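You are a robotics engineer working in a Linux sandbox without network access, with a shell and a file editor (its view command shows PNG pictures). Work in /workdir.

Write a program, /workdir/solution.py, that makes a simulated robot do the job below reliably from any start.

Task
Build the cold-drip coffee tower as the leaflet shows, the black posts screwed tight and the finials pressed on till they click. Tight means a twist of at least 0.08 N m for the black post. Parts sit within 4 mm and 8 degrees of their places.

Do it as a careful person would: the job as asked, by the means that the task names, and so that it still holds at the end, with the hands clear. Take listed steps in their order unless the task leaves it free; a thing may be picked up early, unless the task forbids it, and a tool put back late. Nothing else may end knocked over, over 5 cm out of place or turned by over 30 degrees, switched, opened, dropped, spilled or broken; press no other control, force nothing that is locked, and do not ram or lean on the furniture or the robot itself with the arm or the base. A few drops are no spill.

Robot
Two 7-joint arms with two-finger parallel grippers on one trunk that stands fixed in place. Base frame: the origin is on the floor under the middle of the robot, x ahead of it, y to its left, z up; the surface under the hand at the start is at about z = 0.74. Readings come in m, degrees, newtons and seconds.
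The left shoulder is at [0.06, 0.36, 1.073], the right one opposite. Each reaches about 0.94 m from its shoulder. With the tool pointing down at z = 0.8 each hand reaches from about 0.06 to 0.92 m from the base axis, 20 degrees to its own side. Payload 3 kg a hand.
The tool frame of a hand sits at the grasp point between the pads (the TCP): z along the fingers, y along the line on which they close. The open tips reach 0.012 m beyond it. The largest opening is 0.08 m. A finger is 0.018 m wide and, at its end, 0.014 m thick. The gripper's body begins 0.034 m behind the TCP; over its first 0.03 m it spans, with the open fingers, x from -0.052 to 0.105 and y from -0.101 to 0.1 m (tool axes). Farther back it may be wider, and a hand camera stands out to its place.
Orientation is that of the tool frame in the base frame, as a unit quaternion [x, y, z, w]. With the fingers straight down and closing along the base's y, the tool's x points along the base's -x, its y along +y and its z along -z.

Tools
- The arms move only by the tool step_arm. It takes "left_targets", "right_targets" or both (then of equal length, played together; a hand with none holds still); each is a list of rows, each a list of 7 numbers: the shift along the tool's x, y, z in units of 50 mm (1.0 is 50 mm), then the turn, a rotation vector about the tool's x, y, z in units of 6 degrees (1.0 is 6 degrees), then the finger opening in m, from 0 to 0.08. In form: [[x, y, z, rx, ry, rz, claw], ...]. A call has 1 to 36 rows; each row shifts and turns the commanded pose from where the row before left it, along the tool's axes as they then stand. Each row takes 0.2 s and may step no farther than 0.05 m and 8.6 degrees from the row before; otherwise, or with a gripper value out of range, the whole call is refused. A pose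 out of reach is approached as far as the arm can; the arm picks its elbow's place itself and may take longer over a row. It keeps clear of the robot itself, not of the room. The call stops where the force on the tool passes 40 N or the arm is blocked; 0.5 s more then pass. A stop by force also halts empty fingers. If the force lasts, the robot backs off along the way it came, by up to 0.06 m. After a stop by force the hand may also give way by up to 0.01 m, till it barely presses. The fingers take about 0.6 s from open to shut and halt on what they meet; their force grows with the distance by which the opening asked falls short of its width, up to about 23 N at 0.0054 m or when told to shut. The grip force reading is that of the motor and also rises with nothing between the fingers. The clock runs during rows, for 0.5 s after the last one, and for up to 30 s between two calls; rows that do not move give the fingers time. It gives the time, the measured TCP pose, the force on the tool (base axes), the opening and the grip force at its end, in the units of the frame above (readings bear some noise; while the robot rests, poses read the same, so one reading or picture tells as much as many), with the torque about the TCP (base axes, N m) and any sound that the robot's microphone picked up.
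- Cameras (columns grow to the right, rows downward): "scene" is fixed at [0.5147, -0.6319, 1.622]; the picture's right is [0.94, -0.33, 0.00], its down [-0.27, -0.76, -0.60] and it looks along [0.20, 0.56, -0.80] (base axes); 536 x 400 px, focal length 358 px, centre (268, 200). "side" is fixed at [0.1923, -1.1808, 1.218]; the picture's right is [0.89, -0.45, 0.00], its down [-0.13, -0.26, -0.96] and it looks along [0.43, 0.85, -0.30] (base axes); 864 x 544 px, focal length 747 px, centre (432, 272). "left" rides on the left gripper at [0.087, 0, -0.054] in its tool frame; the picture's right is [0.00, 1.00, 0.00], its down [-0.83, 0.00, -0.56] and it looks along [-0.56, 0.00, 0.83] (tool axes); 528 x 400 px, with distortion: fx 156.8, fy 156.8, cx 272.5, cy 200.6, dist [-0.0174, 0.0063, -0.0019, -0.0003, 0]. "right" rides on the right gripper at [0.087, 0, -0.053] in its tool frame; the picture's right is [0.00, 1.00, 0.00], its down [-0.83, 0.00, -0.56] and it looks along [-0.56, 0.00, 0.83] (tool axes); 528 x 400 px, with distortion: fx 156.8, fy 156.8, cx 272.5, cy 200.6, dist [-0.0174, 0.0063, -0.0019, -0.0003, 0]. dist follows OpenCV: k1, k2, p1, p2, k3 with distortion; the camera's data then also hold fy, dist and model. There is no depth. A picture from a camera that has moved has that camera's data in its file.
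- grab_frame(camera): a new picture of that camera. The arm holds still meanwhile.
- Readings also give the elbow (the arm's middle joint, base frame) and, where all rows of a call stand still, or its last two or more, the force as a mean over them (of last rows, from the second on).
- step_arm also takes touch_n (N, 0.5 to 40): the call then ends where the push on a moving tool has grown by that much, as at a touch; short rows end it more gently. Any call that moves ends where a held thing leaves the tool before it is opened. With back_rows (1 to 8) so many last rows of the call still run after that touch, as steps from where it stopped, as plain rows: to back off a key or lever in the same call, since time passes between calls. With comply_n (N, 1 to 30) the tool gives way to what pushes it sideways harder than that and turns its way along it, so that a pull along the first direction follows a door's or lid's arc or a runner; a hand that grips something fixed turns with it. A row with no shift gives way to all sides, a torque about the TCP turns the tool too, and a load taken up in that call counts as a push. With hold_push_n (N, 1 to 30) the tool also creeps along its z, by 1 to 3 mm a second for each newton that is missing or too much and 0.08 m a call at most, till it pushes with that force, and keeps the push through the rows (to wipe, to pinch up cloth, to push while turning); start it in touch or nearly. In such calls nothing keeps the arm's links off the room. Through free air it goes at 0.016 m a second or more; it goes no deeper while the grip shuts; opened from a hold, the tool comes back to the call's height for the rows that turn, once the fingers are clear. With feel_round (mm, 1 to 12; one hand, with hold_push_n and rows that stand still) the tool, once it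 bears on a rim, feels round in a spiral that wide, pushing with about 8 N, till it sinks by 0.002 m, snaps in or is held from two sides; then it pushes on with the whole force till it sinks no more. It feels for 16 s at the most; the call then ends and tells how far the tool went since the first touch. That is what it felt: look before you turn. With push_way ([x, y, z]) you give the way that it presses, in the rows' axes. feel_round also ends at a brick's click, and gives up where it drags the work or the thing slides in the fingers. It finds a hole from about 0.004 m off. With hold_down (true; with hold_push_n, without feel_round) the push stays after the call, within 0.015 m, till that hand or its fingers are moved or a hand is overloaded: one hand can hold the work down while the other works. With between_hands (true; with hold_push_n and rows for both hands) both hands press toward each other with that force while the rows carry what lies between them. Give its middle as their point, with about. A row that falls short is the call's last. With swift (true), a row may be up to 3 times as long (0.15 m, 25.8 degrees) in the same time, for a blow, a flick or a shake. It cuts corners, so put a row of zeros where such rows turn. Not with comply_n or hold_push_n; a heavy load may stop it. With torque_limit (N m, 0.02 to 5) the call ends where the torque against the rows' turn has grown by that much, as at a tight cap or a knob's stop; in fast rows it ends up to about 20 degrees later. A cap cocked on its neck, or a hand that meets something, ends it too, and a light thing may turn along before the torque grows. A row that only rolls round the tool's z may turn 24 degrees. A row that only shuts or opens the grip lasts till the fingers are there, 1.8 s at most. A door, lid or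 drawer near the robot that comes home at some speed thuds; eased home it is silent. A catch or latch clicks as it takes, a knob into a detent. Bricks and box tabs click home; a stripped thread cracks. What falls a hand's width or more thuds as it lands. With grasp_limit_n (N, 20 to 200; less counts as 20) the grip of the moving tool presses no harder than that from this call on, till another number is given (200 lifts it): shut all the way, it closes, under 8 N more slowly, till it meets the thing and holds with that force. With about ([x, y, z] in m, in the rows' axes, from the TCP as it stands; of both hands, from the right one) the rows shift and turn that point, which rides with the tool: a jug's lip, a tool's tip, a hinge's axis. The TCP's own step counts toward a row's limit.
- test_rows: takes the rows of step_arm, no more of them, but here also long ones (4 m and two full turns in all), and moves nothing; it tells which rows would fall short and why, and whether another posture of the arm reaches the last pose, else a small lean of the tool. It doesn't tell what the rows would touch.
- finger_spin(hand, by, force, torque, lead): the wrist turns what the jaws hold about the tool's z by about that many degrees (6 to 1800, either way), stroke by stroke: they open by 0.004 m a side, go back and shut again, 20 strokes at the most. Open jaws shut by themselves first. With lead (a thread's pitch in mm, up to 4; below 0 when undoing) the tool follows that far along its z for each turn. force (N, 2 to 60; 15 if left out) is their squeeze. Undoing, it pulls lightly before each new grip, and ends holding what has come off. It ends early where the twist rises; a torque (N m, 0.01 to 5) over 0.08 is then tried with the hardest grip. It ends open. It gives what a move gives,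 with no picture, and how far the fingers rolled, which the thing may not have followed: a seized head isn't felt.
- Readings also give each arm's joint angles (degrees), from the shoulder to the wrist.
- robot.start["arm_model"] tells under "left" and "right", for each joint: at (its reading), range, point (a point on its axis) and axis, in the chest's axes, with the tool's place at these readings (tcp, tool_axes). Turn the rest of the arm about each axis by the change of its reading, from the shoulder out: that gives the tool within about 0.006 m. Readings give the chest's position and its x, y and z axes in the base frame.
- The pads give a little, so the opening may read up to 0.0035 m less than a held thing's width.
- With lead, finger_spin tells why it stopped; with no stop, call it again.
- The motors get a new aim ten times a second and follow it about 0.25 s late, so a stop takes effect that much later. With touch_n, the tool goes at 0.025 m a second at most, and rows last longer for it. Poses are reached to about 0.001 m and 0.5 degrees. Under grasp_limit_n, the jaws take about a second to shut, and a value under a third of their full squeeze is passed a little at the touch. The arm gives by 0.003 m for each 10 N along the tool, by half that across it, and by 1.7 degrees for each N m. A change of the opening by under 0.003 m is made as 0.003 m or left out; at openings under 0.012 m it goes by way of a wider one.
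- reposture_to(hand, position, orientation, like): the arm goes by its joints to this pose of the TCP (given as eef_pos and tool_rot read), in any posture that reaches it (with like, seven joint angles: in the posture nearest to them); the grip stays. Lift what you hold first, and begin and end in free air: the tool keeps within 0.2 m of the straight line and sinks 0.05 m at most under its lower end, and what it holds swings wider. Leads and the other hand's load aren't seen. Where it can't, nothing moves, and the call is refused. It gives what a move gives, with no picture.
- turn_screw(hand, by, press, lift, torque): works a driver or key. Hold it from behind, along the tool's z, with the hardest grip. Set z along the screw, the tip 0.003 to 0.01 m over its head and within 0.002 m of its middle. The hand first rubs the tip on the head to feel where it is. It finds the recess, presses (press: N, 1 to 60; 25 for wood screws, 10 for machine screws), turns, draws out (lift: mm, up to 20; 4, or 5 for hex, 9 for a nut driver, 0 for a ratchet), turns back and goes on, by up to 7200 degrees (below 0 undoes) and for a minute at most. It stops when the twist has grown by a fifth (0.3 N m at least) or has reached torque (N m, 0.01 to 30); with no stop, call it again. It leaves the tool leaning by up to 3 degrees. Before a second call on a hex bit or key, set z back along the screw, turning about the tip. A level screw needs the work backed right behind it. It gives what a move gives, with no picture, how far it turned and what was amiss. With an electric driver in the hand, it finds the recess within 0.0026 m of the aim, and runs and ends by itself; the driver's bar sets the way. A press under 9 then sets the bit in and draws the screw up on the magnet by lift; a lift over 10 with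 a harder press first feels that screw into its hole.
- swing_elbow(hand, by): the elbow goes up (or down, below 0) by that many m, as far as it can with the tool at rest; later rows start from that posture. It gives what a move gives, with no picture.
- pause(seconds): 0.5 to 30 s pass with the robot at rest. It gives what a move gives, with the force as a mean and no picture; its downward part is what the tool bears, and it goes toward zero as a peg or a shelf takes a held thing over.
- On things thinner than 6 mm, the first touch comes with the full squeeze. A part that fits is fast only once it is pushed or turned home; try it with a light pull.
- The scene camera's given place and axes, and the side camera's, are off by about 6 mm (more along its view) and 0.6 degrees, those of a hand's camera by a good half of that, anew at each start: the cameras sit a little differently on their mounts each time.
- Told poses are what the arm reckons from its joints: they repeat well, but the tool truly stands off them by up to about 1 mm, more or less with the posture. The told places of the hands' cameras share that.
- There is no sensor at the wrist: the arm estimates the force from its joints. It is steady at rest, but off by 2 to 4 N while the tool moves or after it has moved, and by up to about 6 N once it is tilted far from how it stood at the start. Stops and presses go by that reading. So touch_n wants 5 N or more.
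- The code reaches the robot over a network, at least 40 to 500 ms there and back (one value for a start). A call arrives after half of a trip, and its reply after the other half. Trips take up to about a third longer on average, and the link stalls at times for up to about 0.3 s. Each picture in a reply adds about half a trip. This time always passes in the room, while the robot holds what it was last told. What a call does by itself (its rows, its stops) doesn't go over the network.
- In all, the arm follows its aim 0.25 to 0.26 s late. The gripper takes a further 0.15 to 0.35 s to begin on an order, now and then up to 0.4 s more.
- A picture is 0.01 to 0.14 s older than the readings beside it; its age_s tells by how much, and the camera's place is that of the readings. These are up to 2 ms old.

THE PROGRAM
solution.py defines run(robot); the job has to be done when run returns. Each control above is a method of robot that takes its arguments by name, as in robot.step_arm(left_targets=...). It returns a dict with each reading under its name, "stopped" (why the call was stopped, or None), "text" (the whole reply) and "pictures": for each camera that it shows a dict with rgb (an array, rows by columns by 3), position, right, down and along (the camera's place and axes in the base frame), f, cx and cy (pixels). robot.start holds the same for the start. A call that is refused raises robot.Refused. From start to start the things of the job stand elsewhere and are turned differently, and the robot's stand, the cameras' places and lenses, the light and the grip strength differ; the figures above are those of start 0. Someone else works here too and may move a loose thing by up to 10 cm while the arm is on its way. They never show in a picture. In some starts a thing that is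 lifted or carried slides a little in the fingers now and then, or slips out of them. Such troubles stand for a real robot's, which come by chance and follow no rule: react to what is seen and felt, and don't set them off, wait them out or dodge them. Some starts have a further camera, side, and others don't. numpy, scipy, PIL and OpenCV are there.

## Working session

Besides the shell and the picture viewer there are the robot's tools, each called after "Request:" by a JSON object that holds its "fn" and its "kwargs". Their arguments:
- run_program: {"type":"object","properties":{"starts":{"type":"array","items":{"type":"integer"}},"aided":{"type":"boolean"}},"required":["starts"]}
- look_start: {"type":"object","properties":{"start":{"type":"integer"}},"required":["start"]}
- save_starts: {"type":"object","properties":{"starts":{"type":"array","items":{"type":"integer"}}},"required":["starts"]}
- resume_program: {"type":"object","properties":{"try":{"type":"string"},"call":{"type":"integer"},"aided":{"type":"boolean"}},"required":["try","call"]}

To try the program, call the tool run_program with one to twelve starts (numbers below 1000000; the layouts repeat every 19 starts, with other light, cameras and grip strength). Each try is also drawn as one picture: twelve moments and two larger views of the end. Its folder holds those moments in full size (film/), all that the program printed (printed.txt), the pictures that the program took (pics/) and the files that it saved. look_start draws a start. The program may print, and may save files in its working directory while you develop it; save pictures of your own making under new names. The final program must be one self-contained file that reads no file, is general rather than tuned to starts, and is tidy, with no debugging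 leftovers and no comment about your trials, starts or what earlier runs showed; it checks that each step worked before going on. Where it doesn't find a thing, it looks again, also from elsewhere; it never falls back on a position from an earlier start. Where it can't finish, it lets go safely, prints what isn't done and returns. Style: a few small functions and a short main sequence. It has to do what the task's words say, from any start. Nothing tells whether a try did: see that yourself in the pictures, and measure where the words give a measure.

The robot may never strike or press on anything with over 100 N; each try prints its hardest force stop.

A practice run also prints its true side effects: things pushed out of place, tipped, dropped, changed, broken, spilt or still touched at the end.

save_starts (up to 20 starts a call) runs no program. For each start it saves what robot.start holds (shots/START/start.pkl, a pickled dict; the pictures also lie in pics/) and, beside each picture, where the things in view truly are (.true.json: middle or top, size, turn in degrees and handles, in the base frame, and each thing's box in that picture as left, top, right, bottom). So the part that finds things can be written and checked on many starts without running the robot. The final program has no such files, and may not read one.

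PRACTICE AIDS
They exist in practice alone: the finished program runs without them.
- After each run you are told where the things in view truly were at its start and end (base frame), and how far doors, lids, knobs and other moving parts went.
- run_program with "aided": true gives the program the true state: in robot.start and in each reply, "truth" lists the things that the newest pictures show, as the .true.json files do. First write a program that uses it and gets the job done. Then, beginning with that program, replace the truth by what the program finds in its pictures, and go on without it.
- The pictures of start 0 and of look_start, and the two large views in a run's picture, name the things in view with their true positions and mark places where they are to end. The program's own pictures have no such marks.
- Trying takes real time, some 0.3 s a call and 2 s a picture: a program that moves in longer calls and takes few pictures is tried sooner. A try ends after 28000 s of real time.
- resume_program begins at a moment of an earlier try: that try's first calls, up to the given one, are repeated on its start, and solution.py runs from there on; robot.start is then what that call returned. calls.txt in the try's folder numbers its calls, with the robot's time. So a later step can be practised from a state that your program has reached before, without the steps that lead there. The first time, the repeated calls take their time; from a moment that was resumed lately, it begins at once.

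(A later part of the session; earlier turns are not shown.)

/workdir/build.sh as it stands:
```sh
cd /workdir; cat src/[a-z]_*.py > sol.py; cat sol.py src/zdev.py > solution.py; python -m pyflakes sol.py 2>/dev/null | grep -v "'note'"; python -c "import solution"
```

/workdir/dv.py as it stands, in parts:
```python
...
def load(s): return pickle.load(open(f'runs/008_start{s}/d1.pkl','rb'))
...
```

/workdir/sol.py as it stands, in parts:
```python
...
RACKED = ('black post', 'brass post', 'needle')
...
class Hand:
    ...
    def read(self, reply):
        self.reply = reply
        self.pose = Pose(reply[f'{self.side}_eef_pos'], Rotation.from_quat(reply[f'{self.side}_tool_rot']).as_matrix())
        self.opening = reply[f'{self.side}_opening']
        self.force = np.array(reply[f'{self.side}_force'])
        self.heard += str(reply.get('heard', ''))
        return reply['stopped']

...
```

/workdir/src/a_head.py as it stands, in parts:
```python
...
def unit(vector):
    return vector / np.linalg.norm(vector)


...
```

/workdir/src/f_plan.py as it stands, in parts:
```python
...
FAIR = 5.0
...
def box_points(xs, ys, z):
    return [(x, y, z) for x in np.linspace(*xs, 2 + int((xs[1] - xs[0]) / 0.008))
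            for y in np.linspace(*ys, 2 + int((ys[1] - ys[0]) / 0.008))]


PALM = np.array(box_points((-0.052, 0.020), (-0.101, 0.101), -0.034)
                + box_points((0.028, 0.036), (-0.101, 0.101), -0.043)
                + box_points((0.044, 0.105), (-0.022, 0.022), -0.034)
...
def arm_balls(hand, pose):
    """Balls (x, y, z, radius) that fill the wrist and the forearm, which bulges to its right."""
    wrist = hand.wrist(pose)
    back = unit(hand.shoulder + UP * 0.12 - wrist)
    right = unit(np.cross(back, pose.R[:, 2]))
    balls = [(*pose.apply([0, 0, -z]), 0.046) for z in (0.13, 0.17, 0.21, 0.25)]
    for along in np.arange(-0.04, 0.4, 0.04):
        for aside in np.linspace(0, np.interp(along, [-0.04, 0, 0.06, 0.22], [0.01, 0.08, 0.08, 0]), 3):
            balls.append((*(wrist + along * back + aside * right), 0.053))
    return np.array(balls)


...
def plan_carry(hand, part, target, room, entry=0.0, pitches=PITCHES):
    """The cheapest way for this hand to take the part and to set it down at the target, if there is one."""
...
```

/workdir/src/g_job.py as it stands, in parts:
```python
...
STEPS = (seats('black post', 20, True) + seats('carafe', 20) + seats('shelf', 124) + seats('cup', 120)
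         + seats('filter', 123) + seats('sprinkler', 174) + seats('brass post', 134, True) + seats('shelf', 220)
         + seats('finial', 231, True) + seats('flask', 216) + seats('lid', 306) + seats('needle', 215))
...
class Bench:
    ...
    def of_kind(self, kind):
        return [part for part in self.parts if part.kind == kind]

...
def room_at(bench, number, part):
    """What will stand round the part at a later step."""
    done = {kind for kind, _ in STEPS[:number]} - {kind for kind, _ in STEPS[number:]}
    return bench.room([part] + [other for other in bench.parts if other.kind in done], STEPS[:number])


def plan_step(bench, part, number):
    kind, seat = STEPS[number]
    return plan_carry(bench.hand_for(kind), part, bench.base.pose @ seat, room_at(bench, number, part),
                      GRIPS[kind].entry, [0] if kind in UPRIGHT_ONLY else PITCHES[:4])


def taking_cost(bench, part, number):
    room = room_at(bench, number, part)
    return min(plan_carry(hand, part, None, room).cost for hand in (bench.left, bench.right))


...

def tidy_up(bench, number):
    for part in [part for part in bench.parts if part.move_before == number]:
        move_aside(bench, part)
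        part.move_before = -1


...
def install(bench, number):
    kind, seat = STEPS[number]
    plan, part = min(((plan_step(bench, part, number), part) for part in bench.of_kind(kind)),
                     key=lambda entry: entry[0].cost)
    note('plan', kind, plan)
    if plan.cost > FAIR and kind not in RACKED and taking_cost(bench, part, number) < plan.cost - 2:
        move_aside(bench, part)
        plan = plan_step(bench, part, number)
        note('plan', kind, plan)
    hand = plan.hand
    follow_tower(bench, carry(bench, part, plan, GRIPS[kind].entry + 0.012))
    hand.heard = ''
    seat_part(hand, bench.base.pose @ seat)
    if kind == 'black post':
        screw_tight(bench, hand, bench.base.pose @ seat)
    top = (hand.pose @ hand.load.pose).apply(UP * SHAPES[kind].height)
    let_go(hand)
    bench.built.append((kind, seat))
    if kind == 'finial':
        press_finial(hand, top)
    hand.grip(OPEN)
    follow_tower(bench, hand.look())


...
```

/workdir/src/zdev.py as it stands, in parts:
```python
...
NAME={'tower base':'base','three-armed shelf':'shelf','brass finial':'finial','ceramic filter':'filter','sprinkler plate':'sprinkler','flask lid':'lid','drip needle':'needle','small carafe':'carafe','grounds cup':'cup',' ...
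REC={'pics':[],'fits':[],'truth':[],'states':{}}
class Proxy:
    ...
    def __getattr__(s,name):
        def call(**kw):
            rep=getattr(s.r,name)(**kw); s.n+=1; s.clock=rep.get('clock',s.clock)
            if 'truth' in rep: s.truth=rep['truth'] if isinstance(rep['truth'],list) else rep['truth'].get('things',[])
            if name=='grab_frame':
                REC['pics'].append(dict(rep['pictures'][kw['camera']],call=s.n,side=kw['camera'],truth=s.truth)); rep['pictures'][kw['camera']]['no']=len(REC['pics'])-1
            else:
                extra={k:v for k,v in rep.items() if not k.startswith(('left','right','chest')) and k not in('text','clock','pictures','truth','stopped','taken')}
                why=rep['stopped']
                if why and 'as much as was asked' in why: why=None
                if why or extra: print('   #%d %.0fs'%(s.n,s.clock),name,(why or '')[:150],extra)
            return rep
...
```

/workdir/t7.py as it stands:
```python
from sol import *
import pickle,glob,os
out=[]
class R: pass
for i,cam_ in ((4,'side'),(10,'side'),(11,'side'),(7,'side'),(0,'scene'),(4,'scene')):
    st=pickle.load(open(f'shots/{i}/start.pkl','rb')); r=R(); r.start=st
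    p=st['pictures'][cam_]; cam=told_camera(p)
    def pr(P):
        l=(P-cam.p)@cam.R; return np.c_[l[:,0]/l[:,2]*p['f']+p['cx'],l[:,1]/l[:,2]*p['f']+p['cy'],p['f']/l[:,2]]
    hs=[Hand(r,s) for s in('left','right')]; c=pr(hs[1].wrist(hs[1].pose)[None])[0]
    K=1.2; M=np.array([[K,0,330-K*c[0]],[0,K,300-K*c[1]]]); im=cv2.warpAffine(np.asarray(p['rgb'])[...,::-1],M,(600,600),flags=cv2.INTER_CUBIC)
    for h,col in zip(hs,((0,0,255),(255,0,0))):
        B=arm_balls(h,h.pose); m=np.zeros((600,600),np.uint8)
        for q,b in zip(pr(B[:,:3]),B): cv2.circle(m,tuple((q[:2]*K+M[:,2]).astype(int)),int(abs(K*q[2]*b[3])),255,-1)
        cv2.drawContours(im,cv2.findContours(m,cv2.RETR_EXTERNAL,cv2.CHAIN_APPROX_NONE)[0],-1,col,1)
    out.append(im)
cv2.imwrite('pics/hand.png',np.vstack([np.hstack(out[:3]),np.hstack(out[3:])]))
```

View /workdir/pics/film.png

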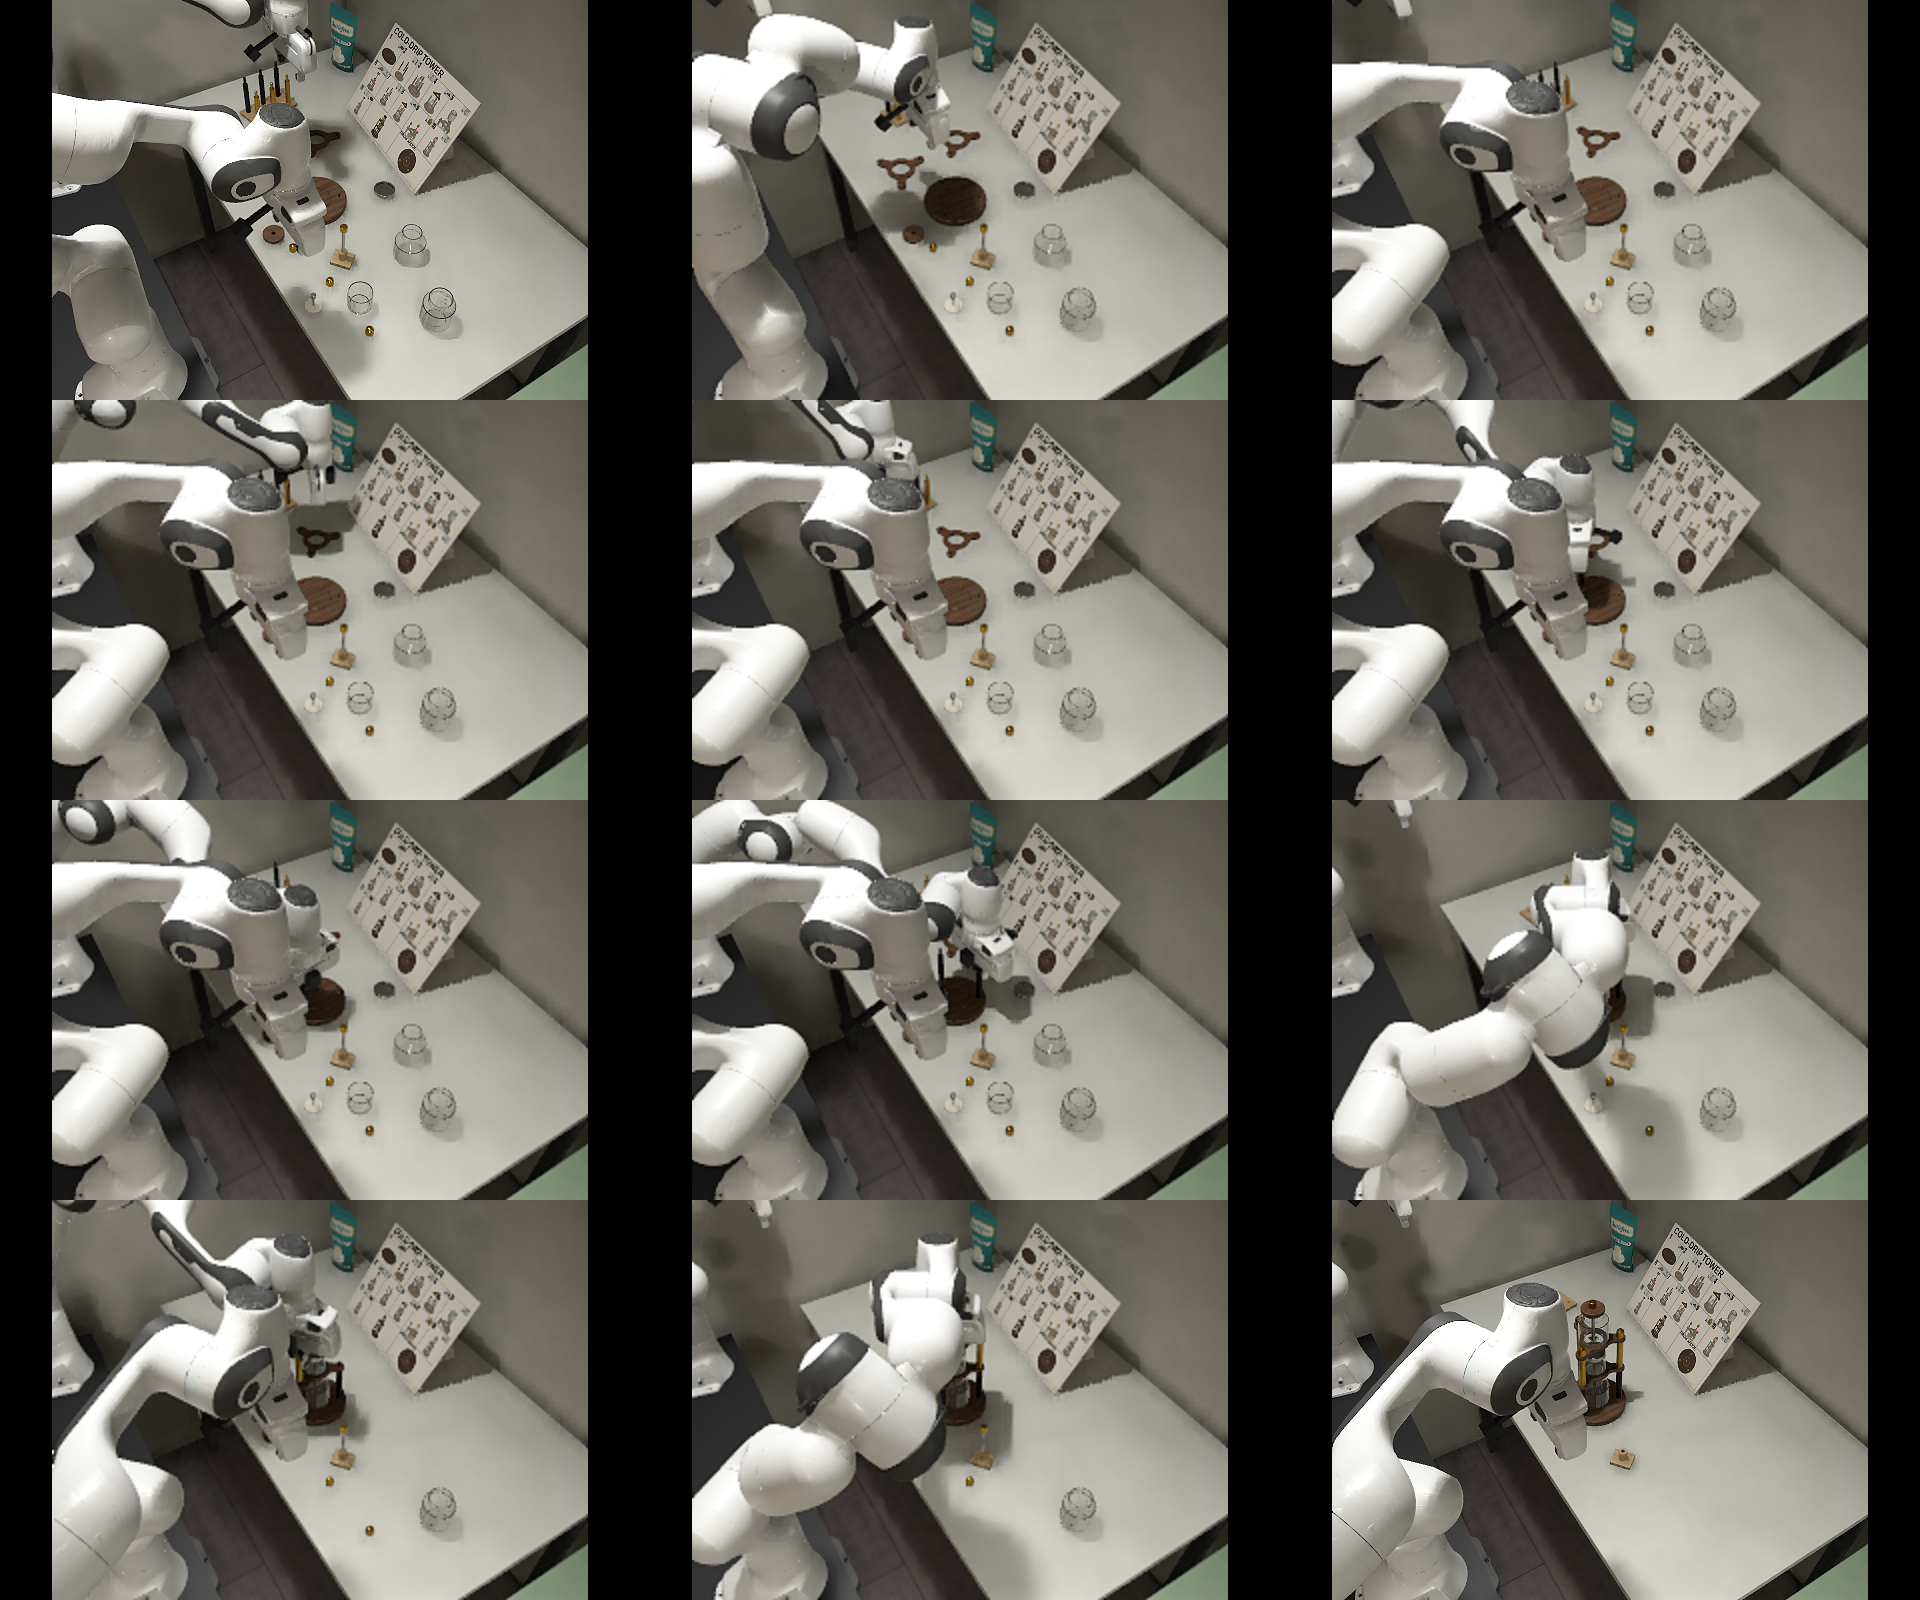

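```bash
cd /workdir; python - <<'E'
p='src/f_plan.py'; s=open(p).read()
s=s.replace("which bulges to its right","which bulges toward the other arm")
s=s.replace("right = unit(np.cross(back, pose.R[:, 2]))","inward = hand.sign * unit(np.cross(back, pose.R[:, 2]))").replace("aside * right","aside * inward")
s=s.replace("""PALM = np.array(box_points((-0.052, 0.020), (-0.101, 0.101), -0.034)
""","""PALM = np.array(box_points((-0.028, 0.020), (-0.101, 0.101), -0.034)
                + box_points((-0.052, -0.036), (-0.101, 0.101), -0.043)
""")
open(p,'w').write(s)
p='src/g_job.py'; s=open(p).read()
a=s.index("def taking_cost("); b=s.index("def tidy_up(")
s=s[:a]+'''def assign(bench, kind, now):
    """Which of the like parts serves best for which of the steps to come: (step, part, plan) for each."""
    numbers = [number for number in range(now, len(STEPS)) if STEPS[number][0] == kind]
    plans = {(number, part): plan_step(bench, part, number) for number in numbers for part in bench.of_kind(kind)}
    pairs = min((list(zip(numbers, order)) for order in itertools.permutations(bench.of_kind(kind))),
                key=lambda pairs: sum(min(plans[pair].cost, 99) * 0.9 ** rank for rank, pair in enumerate(pairs)))
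    return [(*pair, plans[pair]) for pair in pairs]


def taking_cost(bench, part, number):
    room = room_at(bench, number, part)
    return min(plan_carry(hand, part, None, room).cost for hand in (bench.left, bench.right))


def schedule_moves(bench):
    """Marks the parts that had better be moved before the growing tower gets in their way."""
    for kind in set(dict(STEPS)) - set(RACKED):
        for turn_comes, part, plan in assign(bench, kind, 0):
            if plan.cost > FAIR:
                costs = [taking_cost(bench, part, number) for number in range(turn_comes + 1)]
                if min(costs) < plan.cost - 2:
                    part.move_before = max(number for number, cost in enumerate(costs) if cost < min(costs) + 0.2)


'''+s[b:]
s=s.replace("""    plan, part = min(((plan_step(bench, part, number), part) for part in bench.of_kind(kind)),
                     key=lambda entry: entry[0].cost)
""","""    _, part, plan = assign(bench, kind, number)[0]
""")
open(p,'w').write(s)
p='src/zdev.py'; s=open(p).read()
s=s.replace("""                extra={k""","""                REC['arms'].append((s.n,s.clock,name,*[np.r_[rep[a+'_eef_pos'],rep[a+'_tool_rot'],rep[a+'_elbow'],rep[a+'_joint angles'],rep[a+'_force'],rep[a+'_ft_torque'],rep[a+'_opening'],rep[a+'_grip_force']] for a in('left','right')]))
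                extra={k""").replace("'states':{}}","'states':{},'arms':[]}")
open(p,'w').write(s)
E
sh build.sh; python t7.py;  python fake.py 0 1 2 3 4 5 6 7 8 9 > f1.txt 2>&1 & python fake.py 10 11 12 13 14 15 16 17 18 > f2.txt 2>&1; wait; cat f1.txt f2.txt | cut -c1-420; python -c "
import pickle; s=pickle.load(open('shots/0/start.pkl','rb')); print([k for k in s]); print([(j['at'],j['range']) for j in s['arm_model']['left']['joints']] if 'joints' in s['arm_model']['left'] else s['arm_model']['left'])"
```

```text
0 320s cpu4 slide base 0.0 p0 r81mm 
1 336s cpu7 aside carafe 0.4 p0 r301mm; slide base 0.6 p0 r130mm; plan sprinkler 2.4 p21; aside shelf 1.8 p14 l252mm 
2 322s cpu5 slide base 0.0 p0 r10mm; aside carafe 2.4 p21 r310mm; plan lid 2.6 p14 
3 300s cpu4  
4 312s cpu4 slide base 0.3 p0 l58mm 
5 301s cpu4 slide base 0.1 p0 l36mm; plan lid 2.4 p21 
6 365s cpu19 aside sprinkler 0.2 p0 r184mm; slide base 1.0 p0 r133mm; aside carafe 1.8 p14 r113mm; aside finial 3.2 p28 r20mm; aside finial 3.1 p28 r120mm 
7 296s cpu11 slide base 0.0 p0 l28mm; plan finial 5.3 p0 {'finial': array([99., 70.,  3.])}
8 318s cpu6 aside finial 1.8 p14 r108mm 
9 312s cpu9 aside finial 1.7 p7 r253mm; plan finial 2.6 p21 
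10 338s cpu6 slide base 0.0 p0 l85mm; aside filter 5.8 p42 r184mm; plan cup 2.4 p21 
11 346s cpu8 aside cup 0.2 p0 r228mm; aside finial 0.5 p0 r460mm; slide base 0.2 p0 r184mm; aside carafe 2.5 p21 r213mm 
12 292s cpu4  
13 285s cpu3  
14 298s cpu4 slide base 0.1 p0 l22mm 
15 284s cpu5  
16 323s cpu7 aside finial 2.6 p21 r221mm; aside filter 1.8 p14 r100mm 
17 306s cpu4 slide base 0.0 p0 r36mm 
18 335s cpu7 aside shelf 0.5 p0 r63mm; slide base 0.2 p0 r166mm; aside carafe 2.0 p14 r215mm; plan finial 2.7 p21; plan finial 3.7 p14 
['stopped', 'text', 'clock', 'left_eef_pos', 'left_tool_rot', 'left_force', 'left_ft_torque', 'left_opening', 'left_grip_force', 'left_joint angles', 'left_elbow', 'right_eef_pos', 'right_tool_rot', 'right_force', 'right_ft_torque', 'right_opening', 'right_grip_force', 'right_joint angles', 'right_elbow', 'chest position', 'chest axes', 'pictures', 'arm_model']
{'at': [10.16, 7.31, 4.11, 104.68, -0.56, 68.01, 14.39], 'range': [[-164.0, 164.0], [-99.0, 99.0], [-164.0, 164.0], [6.0, 174.0], [-164.0, 164.0], [-33.0, 179.0], [-209.0, 119.0]], 'point': [[0.06, 0.36, 0.0], [0.06, 0.36, 0.0], [0.0996, 0.3529, 0.3134], [0.1789, 0.3327, 0.303], [0.5538, 0.237, 0.2358], [0.5538, 0.237, 0.2358], [0.6391, 0.215, 0.1289]], 'axis': [[0.0, 0.0, -1.0], [0.1763, 0.9843, 0.0], [-0.1252, 0.0224, -0.9919], [0.2458, 0.9693, -0.0091], [-0.8981, 0.2313, 0.3741], [0.2494, 0.9684, 0.0], [-0.0004, 0.0001, 1.0]], 'slides': [False, False, False, False, False, False, False], 'tcp': [0.6391, 0.215, 0.0289], 'tool_axes': [[-1.0, 0.0008, -0.0004], [0.0008, 1.0, -0.0001], [0.0004, -0.0001, -1.0]]}
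```

Request:
{"fn": "run_program", "kwargs": {"starts": [57,58,59,61,62,63,64,66,67,68,73,75], "aided": true}}

```text
start 57: the program ran to its end; ended at 908 s after 364 calls; force stops 0; side effects: none; picture: runs/010_start57/film.png
truly, at the start (base frame, m): tower base middle [0.745, -0.04, 0.756], turned -86.0 degrees; three-armed shelf middle [0.561, 0.148, 0.745], turned 175.0 degrees; three-armed shelf middle [0.799, 0.153, 0.745], turned 72.0 degrees; brass post middle [0.681, 0.351, 0.805], turned -118.0 degrees; brass post middle [0.734, 0.322, 0.805], turned -118.0 degrees; brass post middle [0.787, 0.294, 0.805], turned -118.0 degrees; small carafe middle [0.579, -0.055, 0.784], turned -22.0 degrees; grounds cup middle [0.855, -0.19, 0.77], turned 39.0 degrees; ceramic filter middle [0.691, -0.198, 0.765], turned 110.0 degrees; sprinkler plate middle [0.535, -0.217, 0.747], turned -167.0 degrees; water flask middle [0.787, -0.446, 0.788], turned 136.0 degrees; flask lid middle [0.565, -0.401, 0.748], turned -80.0 degrees; drip needle middle [0.718, -0.327, 0.813], turned -82.0 degrees; black post middle [0.705, 0.397, 0.816], turned -118.0 degrees; brass finial middle [0.783, -0.221, 0.75], turned 131.0 degrees; black post middle [0.758, 0.368, 0.816], turned -118.0 degrees
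truly, at the end (base frame, m): tower base middle [0.704, 0.028, 0.756], turned -89.0 degrees; three-armed shelf middle [0.697, 0.014, 0.965], turned 151.0 degrees; three-armed shelf middle [0.696, 0.042, 0.869], turned 31.0 degrees; brass post middle [0.769, 0.029, 0.927], turned -157.0 degrees; brass post middle [0.672, 0.083, 0.927], turned -149.0 degrees; brass post middle [0.673, -0.028, 0.927], turned 172.0 degrees; small carafe middle [0.704, 0.027, 0.804], turned 59.0 degrees; grounds cup middle [0.705, 0.028, 0.89], turned -52.0 degrees; ceramic filter middle [0.705, 0.027, 0.888], turned 132.0 degrees; sprinkler plate middle [0.704, 0.028, 0.922], turned -145.0 degrees; water flask middle [0.704, 0.028, 1.004], turned 176.0 degrees; flask lid middle [0.705, 0.029, 1.054], turned -38.0 degrees; drip needle middle [0.705, 0.028, 1.017], turned 69.0 degrees; black post middle [0.673, -0.028, 0.824], turned 32.0 degrees; brass finial middle [0.769, 0.029, 0.981], turned -78.0 degrees; black post middle [0.671, 0.083, 0.824], turned -112.0 degrees

start 58: the program ran to its end; ended at 537 s after 137 calls; force stops 0; side effects: none; picture: runs/010_start58/film.png
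truly, at the start (base frame, m): tower base middle [0.759, -0.125, 0.756], turned 29.0 degrees; three-armed shelf middle [0.644, 0.113, 0.745], turned 74.0 degrees; three-armed shelf middle [0.828, 0.079, 0.745], turned 86.0 degrees; brass post middle [0.766, 0.256, 0.805], turned -99.0 degrees; brass post middle [0.825, 0.247, 0.805], turned -99.0 degrees; brass post middle [0.884, 0.237, 0.805], turned -99.0 degrees; small carafe middle [0.579, -0.077, 0.784], turned 75.0 degrees; grounds cup middle [0.674, -0.458, 0.77], turned -27.0 degrees; ceramic filter middle [0.553, -0.285, 0.765], turned -123.0 degrees; sprinkler plate middle [0.892, -0.487, 0.747], turned -96.0 degrees; water flask middle [0.843, -0.312, 0.788], turned 149.0 degrees; flask lid middle [0.564, -0.389, 0.748], turned 28.0 degrees; drip needle middle [0.695, -0.342, 0.813], turned -84.0 degrees; black post middle [0.773, 0.307, 0.816], turned -99.0 degrees; brass finial middle [0.733, -0.278, 0.75], turned -83.0 degrees; black post middle [0.833, 0.298, 0.816], turned -99.0 degrees
truly, at the end (base frame, m): tower base middle [0.666, -0.052, 0.756], turned 52.0 degrees; three-armed shelf middle [0.644, 0.113, 0.745], turned 74.0 degrees; three-armed shelf middle [0.828, 0.079, 0.745], turned 86.0 degrees; brass post middle [0.766, 0.256, 0.805], turned -99.0 degrees; brass post middle [0.825, 0.247, 0.805], turned -99.0 degrees; brass post middle [0.884, 0.237, 0.805], turned -99.0 degrees; small carafe middle [0.628, 0.224, 0.784], turned 95.0 degrees; grounds cup middle [0.674, -0.458, 0.77], turned -27.0 degrees; ceramic filter middle [0.553, -0.285, 0.765], turned -123.0 degrees; sprinkler plate middle [0.892, -0.487, 0.747], turned -96.0 degrees; water flask middle [0.843, -0.312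, 0.788], turned 149.0 degrees; flask lid middle [0.564, -0.389, 0.748], turned 28.0 degrees; drip needle middle [0.695, -0.342, 0.813], turned -84.0 degrees; black post middle [0.726, -0.028, 0.824], turned -126.0 degrees; brass finial middle [0.733, -0.278, 0.75], turned -83.0 degrees; black post middle [0.616, -0.012, 0.824], turned -100.0 degrees
FAILED AttributeError: 'NoneType' object has no attribute 'side'

start 59: the program ran to its end; ended at 162 s after 79 calls; force stops 0; side effects: none; picture: runs/010_start59/film.png
truly, at the start (base frame, m): tower base middle [0.681, -0.029, 0.756], turned 7.0 degrees; three-armed shelf middle [0.622, 0.247, 0.745], turned 5.0 degrees; three-armed shelf middle [0.854, 0.198, 0.745], turned -155.0 degrees; brass post middle [0.597, 0.356, 0.805], turned -69.0 degrees; brass post middle [0.653, 0.377, 0.805], turned -69.0 degrees; brass post middle [0.71, 0.398, 0.805], turned -69.0 degrees; small carafe middle [0.877, -0.122, 0.784], turned -141.0 degrees; grounds cup middle [0.887, -0.399, 0.77], turned 128.0 degrees; ceramic filter middle [0.581, 0.129, 0.765], turned -19.0 degrees; sprinkler plate middle [0.718, -0.197, 0.747], turned 131.0 degrees; water flask middle [0.598, -0.393, 0.788], turned -179.0 degrees; flask lid middle [0.889, -0.287, 0.748], turned -73.0 degrees; drip needle middle [0.757, -0.297, 0.813], turned -122.0 degrees; black post middle [0.579, 0.405, 0.816], turned -69.0 degrees; brass finial middle [0.656, -0.282, 0.75], turned -140.0 degrees; black post middle [0.635, 0.426, 0.816], turned -69.0 degrees
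truly, at the end (base frame, m): tower base middle [0.675, -0.032, 0.756], turned 4.0 degrees; three-armed shelf middle [0.622, 0.247, 0.745], turned 5.0 degrees; three-armed shelf middle [0.854, 0.198, 0.745], turned -155.0 degrees; brass post middle [0.597, 0.356, 0.805], turned -69.0 degrees; brass post middle [0.653, 0.377, 0.805], turned -69.0 degrees; brass post middle [0.71, 0.398, 0.805], turned -69.0 degrees; small carafe middle [0.877, -0.122, 0.784], turned -141.0 degrees; grounds cup middle [0.887, -0.399, 0.77], turned 128.0 degrees; ceramic filter middle [0.581, 0.129, 0.765], turned -19.0 degrees; sprinkler plate middle [0.718, -0.197, 0.747], turned 131.0 degrees; water flask middle [0.598, -0.393, 0.788], turned -179.0 degrees; flask lid middle [0.889, -0.287, 0.748], turned -73.0 degrees; drip needle middle [0.757, -0.297, 0.813], turned -122.0 degrees; black post middle [0.674, 0.022, 0.824], turned -134.0 degrees; brass finial middle [0.656, -0.282, 0.75], turned -140.0 degrees; black post middle [0.635, 0.426, 0.816], turned -69.0 degrees
FAILED <run_path>.Lost: the black post is not to be found

start 61: the program ran to its end; ended at 849 s after 294 calls; force stops 0; side effects: none; picture: runs/010_start61/film.png
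truly, at the start (base frame, m): tower base middle [0.729, -0.042, 0.756], turned -102.0 degrees; three-armed shelf middle [0.522, -0.007, 0.745], turned -164.0 degrees; three-armed shelf middle [0.739, 0.161, 0.745], turned 65.0 degrees; brass post middle [0.566, 0.305, 0.805], turned -62.0 degrees; brass post middle [0.619, 0.334, 0.805], turned -62.0 degrees; brass post middle [0.672, 0.362, 0.805], turned -62.0 degrees; small carafe middle [0.799, -0.205, 0.784], turned -167.0 degrees; grounds cup middle [0.804, -0.371, 0.77], turned -47.0 degrees; ceramic filter middle [0.504, -0.159, 0.765], turned 90.0 degrees; sprinkler plate middle [0.467, -0.415, 0.747], turned 35.0 degrees; water flask middle [0.603, -0.2, 0.788], turned 94.0 degrees; flask lid middle [0.623, -0.398, 0.748], turned 95.0 degrees; drip needle middle [0.667, -0.308, 0.813], turned -79.0 degrees; black post middle [0.542, 0.351, 0.816], turned -62.0 degrees; brass finial middle [0.495, -0.276, 0.75], turned -97.0 degrees; black post middle [0.595, 0.379, 0.816], turned -62.0 degrees
truly, at the end (base frame, m): tower base middle [0.701, -0.007, 0.756], turned -88.0 degrees; three-armed shelf middle [0.694, -0.022, 0.869], turned 152.0 degrees; three-armed shelf middle [0.693, 0.006, 0.965], turned 31.0 degrees; brass post middle [0.765, -0.005, 0.927], turned -141.0 degrees; brass post middle [0.671, -0.063, 0.927], turned -130.0 degrees; brass post middle [0.668, 0.047, 0.927], turned -110.0 degrees; small carafe middle [0.701, -0.008, 0.804], turned -65.0 degrees; grounds cup middle [0.702, -0.007, 0.89], turned 26.0 degrees; ceramic filter middle [0.701, -0.009, 0.888], turned 162.0 degrees; sprinkler plate middle [0.701, -0.007, 0.922], turned 67.0 degrees; water flask middle [0.603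, -0.2, 0.788], turned 94.0 degrees; flask lid middle [0.623, -0.398, 0.748], turned 95.0 degrees; drip needle middle [0.667, -0.308, 0.813], turned -79.0 degrees; black post middle [0.765, -0.005, 0.824], turned -129.0 degrees; brass finial middle [0.765, -0.005, 0.981], turned 25.0 degrees; black post middle [0.667, 0.047, 0.824], turned -114.0 degrees
FAILED <run_path>.Trouble: the right arm does not get to [ 0.6 -0.3  0.8]

start 62: the program ran to its end; ended at 665 s after 196 calls; force stops 0; side effects: none; picture: runs/010_start62/film.png
truly, at the start (base frame, m): tower base middle [0.681, -0.071, 0.756], turned -91.0 degrees; three-armed shelf middle [0.467, 0.164, 0.745], turned 75.0 degrees; three-armed shelf middle [0.751, 0.109, 0.745], turned -95.0 degrees; brass post middle [0.635, 0.232, 0.805], turned -63.0 degrees; brass post middle [0.688, 0.259, 0.805], turned -63.0 degrees; brass post middle [0.742, 0.286, 0.805], turned -63.0 degrees; small carafe middle [0.787, -0.247, 0.784], turned 6.0 degrees; grounds cup middle [0.484, -0.5, 0.77], turned -88.0 degrees; ceramic filter middle [0.502, -0.013, 0.765], turned -50.0 degrees; sprinkler plate middle [0.542, -0.201, 0.747], turned 86.0 degrees; water flask middle [0.713, -0.614, 0.788], turned -175.0 degrees; flask lid middle [0.894, -0.42, 0.748], turned -16.0 degrees; drip needle middle [0.675, -0.355, 0.813], turned -106.0 degrees; black post middle [0.611, 0.278, 0.816], turned -63.0 degrees; brass finial middle [0.441, -0.206, 0.75], turned -102.0 degrees; black post middle [0.665, 0.305, 0.816], turned -63.0 degrees
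truly, at the end (base frame, m): tower base middle [0.656, -0.047, 0.756], turned -84.0 degrees; three-armed shelf middle [0.467, 0.164, 0.745], turned 75.0 degrees; three-armed shelf middle [0.672, -0.045, 0.869], turned -84.0 degrees; brass post middle [0.635, 0.232, 0.805], turned -63.0 degrees; brass post middle [0.688, 0.259, 0.805], turned -63.0 degrees; brass post middle [0.742, 0.286, 0.805], turned -63.0 degrees; small carafe middle [0.656, -0.047, 0.804], turned 141.0 degrees; grounds cup middle [0.656, -0.047, 0.89], turned -42.0 degrees; ceramic filter middle [0.656, -0.047, 0.888], turned -5.0 degrees; sprinkler plate middle [0.657, -0.046, 0.922], turned 97.0 degrees; water flask middle [0.713, -0.614, 0.788], turned -175.0 degrees; flask lid middle [0.894, -0.42, 0.748], turned -16.0 degrees; drip needle middle [0.675, -0.355, 0.813], turned -106.0 degrees; black post middle [0.72, -0.04, 0.824], turned -21.0 degrees; brass finial middle [0.441, -0.206, 0.75], turned -102.0 degrees; black post middle [0.619, 0.005, 0.824], turned -37.0 degrees
FAILED <run_path>.Trouble: the left arm was stopped: stopped in row 4 (left hand): the arm was blocked; the commanded pose is now the measured one

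start 63: the program ran to its end; ended at 619 s after 183 calls; force stops 0; side effects: none; picture: runs/010_start63/film.png
truly, at the start (base frame, m): tower base middle [0.786, -0.08, 0.756], turned -92.0 degrees; three-armed shelf middle [0.638, 0.122, 0.745], turned 89.0 degrees; three-armed shelf middle [0.824, 0.108, 0.745], turned -101.0 degrees; brass post middle [0.633, 0.234, 0.805], turned -76.0 degrees; brass post middle [0.692, 0.248, 0.805], turned -76.0 degrees; brass post middle [0.75, 0.263, 0.805], turned -76.0 degrees; small carafe middle [0.889, -0.294, 0.784], turned -150.0 degrees; grounds cup middle [0.568, -0.416, 0.77], turned -67.0 degrees; ceramic filter middle [0.644, -0.22, 0.765], turned 0.0 degrees; sprinkler plate middle [0.582, -0.085, 0.747], turned 49.0 degrees; water flask middle [0.808, -0.421, 0.788], turned 5.0 degrees; flask lid middle [0.694, -0.576, 0.748], turned 57.0 degrees; drip needle middle [0.652, -0.34, 0.813], turned -80.0 degrees; black post middle [0.621, 0.284, 0.816], turned -76.0 degrees; brass finial middle [0.696, -0.213, 0.75], turned 138.0 degrees; black post middle [0.679, 0.299, 0.816], turned -76.0 degrees
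truly, at the end (base frame, m): tower base middle [0.687, -0.026, 0.756], turned -58.0 degrees; three-armed shelf middle [0.636, 0.127, 0.745], turned 90.0 degrees; three-armed shelf middle [0.701, -0.017, 0.869], turned -58.0 degrees; brass post middle [0.633, 0.234, 0.805], turned -76.0 degrees; brass post middle [0.692, 0.248, 0.805], turned -76.0 degrees; brass post middle [0.75, 0.263, 0.805], turned -76.0 degrees; small carafe middle [0.687, -0.026, 0.804], turned 133.0 degrees; grounds cup middle [0.568, -0.416, 0.77], turned -67.0 degrees; ceramic filter middle [0.644, -0.22, 0.765], turned 0.0 degrees; sprinkler plate middle [0.541, -0.266, 0.747], turned 40.0 degrees; water flask middle [0.808, -0.421, 0.788], turned 5.0 degrees; flask lid middle [0.694, -0.576, 0.748], turned 57.0 degrees; drip needle middle [0.652, -0.34, 0.813], turned -80.0 degrees; black post middle [0.741, 0.008, 0.824], turned -132.0 degrees; brass finial middle [0.696, -0.213, 0.75], turned 138.0 degrees; black post middle [0.63, 0.005, 0.824], turned 2.0 degrees
FAILED <run_path>.Trouble: the left arm was stopped: stopped in row 13 (left hand): the arm was blocked; the commanded pose is now the measured one

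start 64: the program ran to its end; ended at 693 s after 225 calls; force stops 0; side effects: dt high1 is still touched; picture: runs/010_start64/film.png
truly, at the start (base frame, m): tower base middle [0.689, -0.051, 0.756], turned -89.0 degrees; three-armed shelf middle [0.506, 0.157, 0.745], turned -78.0 degrees; three-armed shelf middle [0.662, 0.197, 0.745], turned -96.0 degrees; brass post middle [0.664, 0.316, 0.805], turned -66.0 degrees; brass post middle [0.719, 0.34, 0.805], turned -66.0 degrees; brass post middle [0.774, 0.365, 0.805], turned -66.0 degrees; small carafe middle [0.676, -0.211, 0.784], turned -160.0 degrees; grounds cup middle [0.514, -0.483, 0.77], turned 128.0 degrees; ceramic filter middle [0.475, -0.035, 0.765], turned 149.0 degrees; sprinkler plate middle [0.878, -0.332, 0.747], turned 103.0 degrees; water flask middle [0.746, -0.501, 0.788], turned 61.0 degrees; flask lid middle [0.507, -0.175, 0.748], turned 92.0 degrees; drip needle middle [0.659, -0.313, 0.813], turned -94.0 degrees; black post middle [0.643, 0.363, 0.816], turned -66.0 degrees; brass finial middle [0.6, -0.31, 0.75], turned -23.0 degrees; black post middle [0.698, 0.388, 0.816], turned -66.0 degrees
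truly, at the end (base frame, m): tower base middle [0.674, -0.031, 0.756], turned -85.0 degrees; three-armed shelf middle [0.69, -0.03, 0.869], turned -85.0 degrees; three-armed shelf middle [0.662, 0.197, 0.745], turned -96.0 degrees; brass post middle [0.637, 0.021, 0.927], turned -131.0 degrees; brass post middle [0.72, 0.348, 0.805], turned -58.0 degrees; brass post middle [0.738, -0.025, 0.927], turned -121.0 degrees; small carafe middle [0.674, -0.031, 0.804], turned -98.0 degrees; grounds cup middle [0.673, -0.031, 0.89], turned 173.0 degrees; ceramic filter middle [0.673, -0.032, 0.888], turned 144.0 degrees; sprinkler plate middle [0.674, -0.031, 0.922], turned 37.0 degrees; water flask middle [0.746, -0.501, 0.788], turned 61.0 degrees; flask lid middle [0.507, -0.175, 0.748], turned 92.0 degrees; drip needle middle [0.659, -0.313, 0.813], turned -94.0 degrees; black post middle [0.637, 0.021, 0.824], turned -105.0 degrees; brass finial middle [0.6, -0.31, 0.75], turned -23.0 degrees; black post middle [0.738, -0.025, 0.824], turned -118.0 degrees
FAILED <run_path>.Trouble: the brass post is not between the fingers

start 66: the program ran to its end; ended at 3 s after 1 calls; force stops 0; side effects: none; picture: runs/010_start66/film.png
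truly, at the start (base frame, m): tower base middle [0.63, -0.099, 0.756], turned -95.0 degrees; three-armed shelf middle [0.483, 0.106, 0.745], turned -123.0 degrees; three-armed shelf middle [0.689, 0.148, 0.745], turned -164.0 degrees; brass post middle [0.585, 0.274, 0.805], turned -70.0 degrees; brass post middle [0.642, 0.294, 0.805], turned -70.0 degrees; brass post middle [0.698, 0.315, 0.805], turned -70.0 degrees; small carafe middle [0.718, -0.262, 0.784], turned -169.0 degrees; grounds cup middle [0.618, -0.485, 0.77], turned 171.0 degrees; ceramic filter middle [0.773, -0.143, 0.765], turned -68.0 degrees; sprinkler plate middle [0.467, -0.066, 0.747], turned 31.0 degrees; water flask middle [0.502, -0.592, 0.788], turned 26.0 degrees; flask lid middle [0.815, -0.359, 0.748], turned 81.0 degrees; drip needle middle [0.523, -0.35, 0.813], turned -103.0 degrees; black post middle [0.567, 0.323, 0.816], turned -70.0 degrees; brass finial middle [0.636, -0.236, 0.75], turned -72.0 degrees; black post middle [0.624, 0.343, 0.816], turned -70.0 degrees
truly, at the end (base frame, m): tower base middle [0.63, -0.099, 0.756], turned -95.0 degrees; three-armed shelf middle [0.483, 0.106, 0.745], turned -123.0 degrees; three-armed shelf middle [0.689, 0.148, 0.745], turned -164.0 degrees; brass post middle [0.585, 0.274, 0.805], turned -70.0 degrees; brass post middle [0.642, 0.294, 0.805], turned -70.0 degrees; brass post middle [0.698, 0.315, 0.805], turned -70.0 degrees; small carafe middle [0.718, -0.262, 0.784], turned -169.0 degrees; grounds cup middle [0.618, -0.485, 0.77], turned 171.0 degrees; ceramic filter middle [0.773, -0.143, 0.765], turned -68.0 degrees; sprinkler plate middle [0.467, -0.066, 0.747], turned 31.0 degrees; water flask middle [0.502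, -0.592, 0.788], turned 26.0 degrees; flask lid middle [0.815, -0.359, 0.748], turned 81.0 degrees; drip needle middle [0.523, -0.35, 0.813], turned -103.0 degrees; black post middle [0.567, 0.323, 0.816], turned -70.0 degrees; brass finial middle [0.636, -0.236, 0.75], turned -72.0 degrees; black post middle [0.624, 0.343, 0.816], turned -70.0 degrees
FAILED <run_path>.Trouble: the left arm was stopped: stopped in row 8 (left hand): the arm was blocked; the commanded pose is now the measured one

start 67: the program ran to its end; ended at 689 s after 223 calls; force stops 0; side effects: dt rose is still touched; picture: runs/010_start67/film.png
truly, at the start (base frame, m): tower base middle [0.75, -0.046, 0.756], turned -85.0 degrees; three-armed shelf middle [0.654, 0.177, 0.745], turned 111.0 degrees; three-armed shelf middle [0.833, 0.164, 0.745], turned -15.0 degrees; brass post middle [0.669, 0.312, 0.805], turned -58.0 degrees; brass post middle [0.72, 0.344, 0.805], turned -58.0 degrees; brass post middle [0.77, 0.377, 0.805], turned -58.0 degrees; small carafe middle [0.589, -0.099, 0.784], turned 112.0 degrees; grounds cup middle [0.906, -0.374, 0.77], turned -132.0 degrees; ceramic filter middle [0.891, -0.033, 0.765], turned 138.0 degrees; sprinkler plate middle [0.859, -0.254, 0.747], turned -120.0 degrees; water flask middle [0.748, -0.546, 0.788], turned 168.0 degrees; flask lid middle [0.644, -0.306, 0.748], turned 180.0 degrees; drip needle middle [0.637, -0.199, 0.813], turned -109.0 degrees; black post middle [0.641, 0.356, 0.816], turned -58.0 degrees; brass finial middle [0.682, -0.43, 0.75], turned 86.0 degrees; black post middle [0.692, 0.388, 0.816], turned -58.0 degrees
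truly, at the end (base frame, m): tower base middle [0.696, 0.012, 0.756], turned -83.0 degrees; three-armed shelf middle [0.654, 0.177, 0.745], turned 111.0 degrees; three-armed shelf middle [0.687, 0.025, 0.869], turned 37.0 degrees; brass post middle [0.669, 0.312, 0.805], turned -58.0 degrees; brass post middle [0.72, 0.344, 0.805], turned -58.0 degrees; brass post middle [0.77, 0.377, 0.805], turned -58.0 degrees; small carafe middle [0.696, 0.012, 0.804], turned 170.0 degrees; grounds cup middle [0.697, 0.012, 0.89], turned -66.0 degrees; ceramic filter middle [0.697, 0.011, 0.888], turned 44.0 degrees; sprinkler plate middle [0.7, 0.022, 0.93], turned 139.0 degrees; water flask middle [0.748, -0.546, 0.788], turned 168.0 degrees; flask lid middle [0.644, -0.306, 0.748], turned 180.0 degrees; drip needle middle [0.637, -0.199, 0.813], turned -109.0 degrees; black post middle [0.759, 0.02, 0.824], turned -31.0 degrees; brass finial middle [0.682, -0.43, 0.75], turned 86.0 degrees; black post middle [0.658, 0.063, 0.824], turned -22.0 degrees
FAILED <run_path>.Lost: the sprinkler does not go into its place

start 68: the program ran to its end; ended at 619 s after 181 calls; force stops 0; side effects: none; picture: runs/010_start68/film.png
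truly, at the start (base frame, m): tower base middle [0.775, -0.199, 0.756], turned 152.0 degrees; three-armed shelf middle [0.575, 0.075, 0.745], turned -100.0 degrees; three-armed shelf middle [0.787, 0.069, 0.745], turned -124.0 degrees; brass post middle [0.662, 0.205, 0.805], turned -78.0 degrees; brass post middle [0.721, 0.218, 0.805], turned -78.0 degrees; brass post middle [0.78, 0.23, 0.805], turned -78.0 degrees; small carafe middle [0.909, -0.42, 0.784], turned -157.0 degrees; grounds cup middle [0.59, -0.16, 0.77], turned -98.0 degrees; ceramic filter middle [0.618, -0.275, 0.765], turned -97.0 degrees; sprinkler plate middle [0.542, -0.297, 0.747], turned 3.0 degrees; water flask middle [0.888, -0.593, 0.788], turned 122.0 degrees; flask lid middle [0.556, -0.455, 0.748], turned 32.0 degrees; drip needle middle [0.794, -0.398, 0.813], turned -109.0 degrees; black post middle [0.652, 0.256, 0.816], turned -78.0 degrees; brass finial middle [0.616, -0.067, 0.75], turned -98.0 degrees; black post middle [0.71, 0.268, 0.816], turned -78.0 degrees
truly, at the end (base frame, m): tower base middle [0.651, -0.071, 0.756], turned 166.0 degrees; three-armed shelf middle [0.575, 0.075, 0.745], turned -100.0 degrees; three-armed shelf middle [0.667, -0.066, 0.869], turned -74.0 degrees; brass post middle [0.662, 0.205, 0.805], turned -78.0 degrees; brass post middle [0.721, 0.217, 0.805], turned -78.0 degrees; brass post middle [0.78, 0.23, 0.805], turned -78.0 degrees; small carafe middle [0.652, -0.07, 0.804], turned 80.0 degrees; grounds cup middle [0.669, -0.52, 0.77], turned -138.0 degrees; ceramic filter middle [0.618, -0.275, 0.765], turned -97.0 degrees; sprinkler plate middle [0.542, -0.297, 0.747], turned 3.0 degrees; water flask middle [0.888, -0.593,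 0.788], turned 122.0 degrees; flask lid middle [0.556, -0.455, 0.748], turned 32.0 degrees; drip needle middle [0.794, -0.398, 0.813], turned -109.0 degrees; black post middle [0.635, -0.133, 0.824], turned -122.0 degrees; brass finial middle [0.698, -0.348, 0.75], turned -158.0 degrees; black post middle [0.605, -0.026, 0.824], turned -102.0 degrees
FAILED <run_path>.Trouble: the left arm was stopped: stopped in row 13 (left hand): the arm was blocked; the commanded pose is now the measured one

start 73: the program ran to its end; ended at 711 s after 232 calls; force stops 1, the hardest at 48 N; side effects: dt high2 is still touched; picture: runs/010_start73/film.png
truly, at the start (base frame, m): tower base middle [0.692, -0.029, 0.756], turned -86.0 degrees; three-armed shelf middle [0.539, 0.267, 0.745], turned -85.0 degrees; three-armed shelf middle [0.732, 0.147, 0.745], turned 171.0 degrees; brass post middle [0.695, 0.317, 0.805], turned -107.0 degrees; brass post middle [0.753, 0.3, 0.805], turned -107.0 degrees; brass post middle [0.81, 0.282, 0.805], turned -107.0 degrees; small carafe middle [0.647, -0.18, 0.784], turned -92.0 degrees; grounds cup middle [0.712, -0.374, 0.77], turned -5.0 degrees; ceramic filter middle [0.853, -0.15, 0.765], turned -136.0 degrees; sprinkler plate middle [0.51, -0.444, 0.747], turned 66.0 degrees; water flask middle [0.53, -0.143, 0.788], turned -120.0 degrees; flask lid middle [0.717, -0.488, 0.748], turned 74.0 degrees; drip needle middle [0.68, -0.28, 0.813], turned -84.0 degrees; black post middle [0.711, 0.367, 0.816], turned -107.0 degrees; brass finial middle [0.535, 0.026, 0.75], turned -46.0 degrees; black post middle [0.768, 0.349, 0.816], turned -107.0 degrees
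truly, at the end (base frame, m): tower base middle [0.681, -0.012, 0.756], turned -87.0 degrees; three-armed shelf middle [0.539, 0.267, 0.745], turned -85.0 degrees; three-armed shelf middle [0.674, -0.027, 0.869], turned 153.0 degrees; brass post middle [0.746, -0.009, 0.927], turned -164.0 degrees; brass post middle [0.653, 0.029, 0.927], turned -154.0 degrees; brass post middle [0.652, 0.028, 1.017], turned -75.0 degrees; small carafe middle [0.681, -0.012, 0.804], turned -29.0 degrees; grounds cup middle [0.682, -0.013, 0.89], turned -12.0 degrees; ceramic filter middle [0.682, -0.014, 0.888], turned 127.0 degrees; sprinkler plate middle [0.681, -0.013, 0.922], turned 109.0 degrees; water flask middle [0.53, -0.143, 0.788], turned -120.0 degrees; flask lid middle [0.717, -0.488, 0.748], turned 74.0 degrees; drip needle middle [0.68, -0.28, 0.813], turned -84.0 degrees; black post middle [0.652, -0.069, 0.824], turned 46.0 degrees; brass finial middle [0.535, 0.026, 0.75], turned -46.0 degrees; black post middle [0.646, 0.042, 0.824], turned -125.0 degrees
FAILED <run_path>.Trouble: the left arm was stopped: stopped in row 19 (left hand): the force on the tool passed its limit at 48 N (the readings are from aft

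start 75: the program ran to its end; ended at 82 s after 43 calls; force stops 0; side effects: none; picture: runs/010_start75/film.png
truly, at the start (base frame, m): tower base middle [0.808, -0.124, 0.756], turned -82.0 degrees; three-armed shelf middle [0.553, 0.315, 0.745], turned 18.0 degrees; three-armed shelf middle [0.637, 0.074, 0.745], turned 155.0 degrees; brass post middle [0.69, 0.266, 0.805], turned -98.0 degrees; brass post middle [0.749, 0.258, 0.805], turned -98.0 degrees; brass post middle [0.809, 0.25, 0.805], turned -98.0 degrees; small carafe middle [0.888, -0.406, 0.784], turned 11.0 degrees; grounds cup middle [0.593, -0.302, 0.77], turned 105.0 degrees; ceramic filter middle [0.55, -0.21, 0.765], turned -128.0 degrees; sprinkler plate middle [0.766, -0.465, 0.747], turned -172.0 degrees; water flask middle [0.556, -0.409, 0.788], turned -144.0 degrees; flask lid middle [0.66, -0.439, 0.748], turned -90.0 degrees; drip needle middle [0.779, -0.307, 0.813], turned -51.0 degrees; black post middle [0.697, 0.317, 0.816], turned -98.0 degrees; brass finial middle [0.637, -0.152, 0.75], turned -8.0 degrees; black post middle [0.756, 0.309, 0.816], turned -98.0 degrees
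truly, at the end (base frame, m): tower base middle [0.808, -0.124, 0.756], turned -82.0 degrees; three-armed shelf middle [0.553, 0.315, 0.745], turned 18.0 degrees; three-armed shelf middle [0.637, 0.074, 0.745], turned 155.0 degrees; brass post middle [0.69, 0.266, 0.805], turned -98.0 degrees; brass post middle [0.749, 0.258, 0.805], turned -98.0 degrees; brass post middle [0.809, 0.25, 0.805], turned -98.0 degrees; small carafe middle [0.888, -0.406, 0.784], turned 11.0 degrees; grounds cup middle [0.593, -0.302, 0.77], turned 105.0 degrees; ceramic filter middle [0.55, -0.21, 0.765], turned -128.0 degrees; sprinkler plate middle [0.766, -0.465, 0.747], turned -172.0 degrees; water flask middle [0.556, -0.409, 0.788], turned -144.0 degrees; flask lid middle [0.66, -0.439, 0.748], turned -90.0 degrees; drip needle middle [0.779, -0.307, 0.813], turned -51.0 degrees; black post middle [0.697, 0.317, 0.816], turned -98.0 degrees; brass finial middle [0.637, -0.152, 0.75], turned -8.0 degrees; black post middle [0.756, 0.309, 0.816], turned -98.0 degrees
FAILED <run_path>.Lost: there is no way to move the shelf
```

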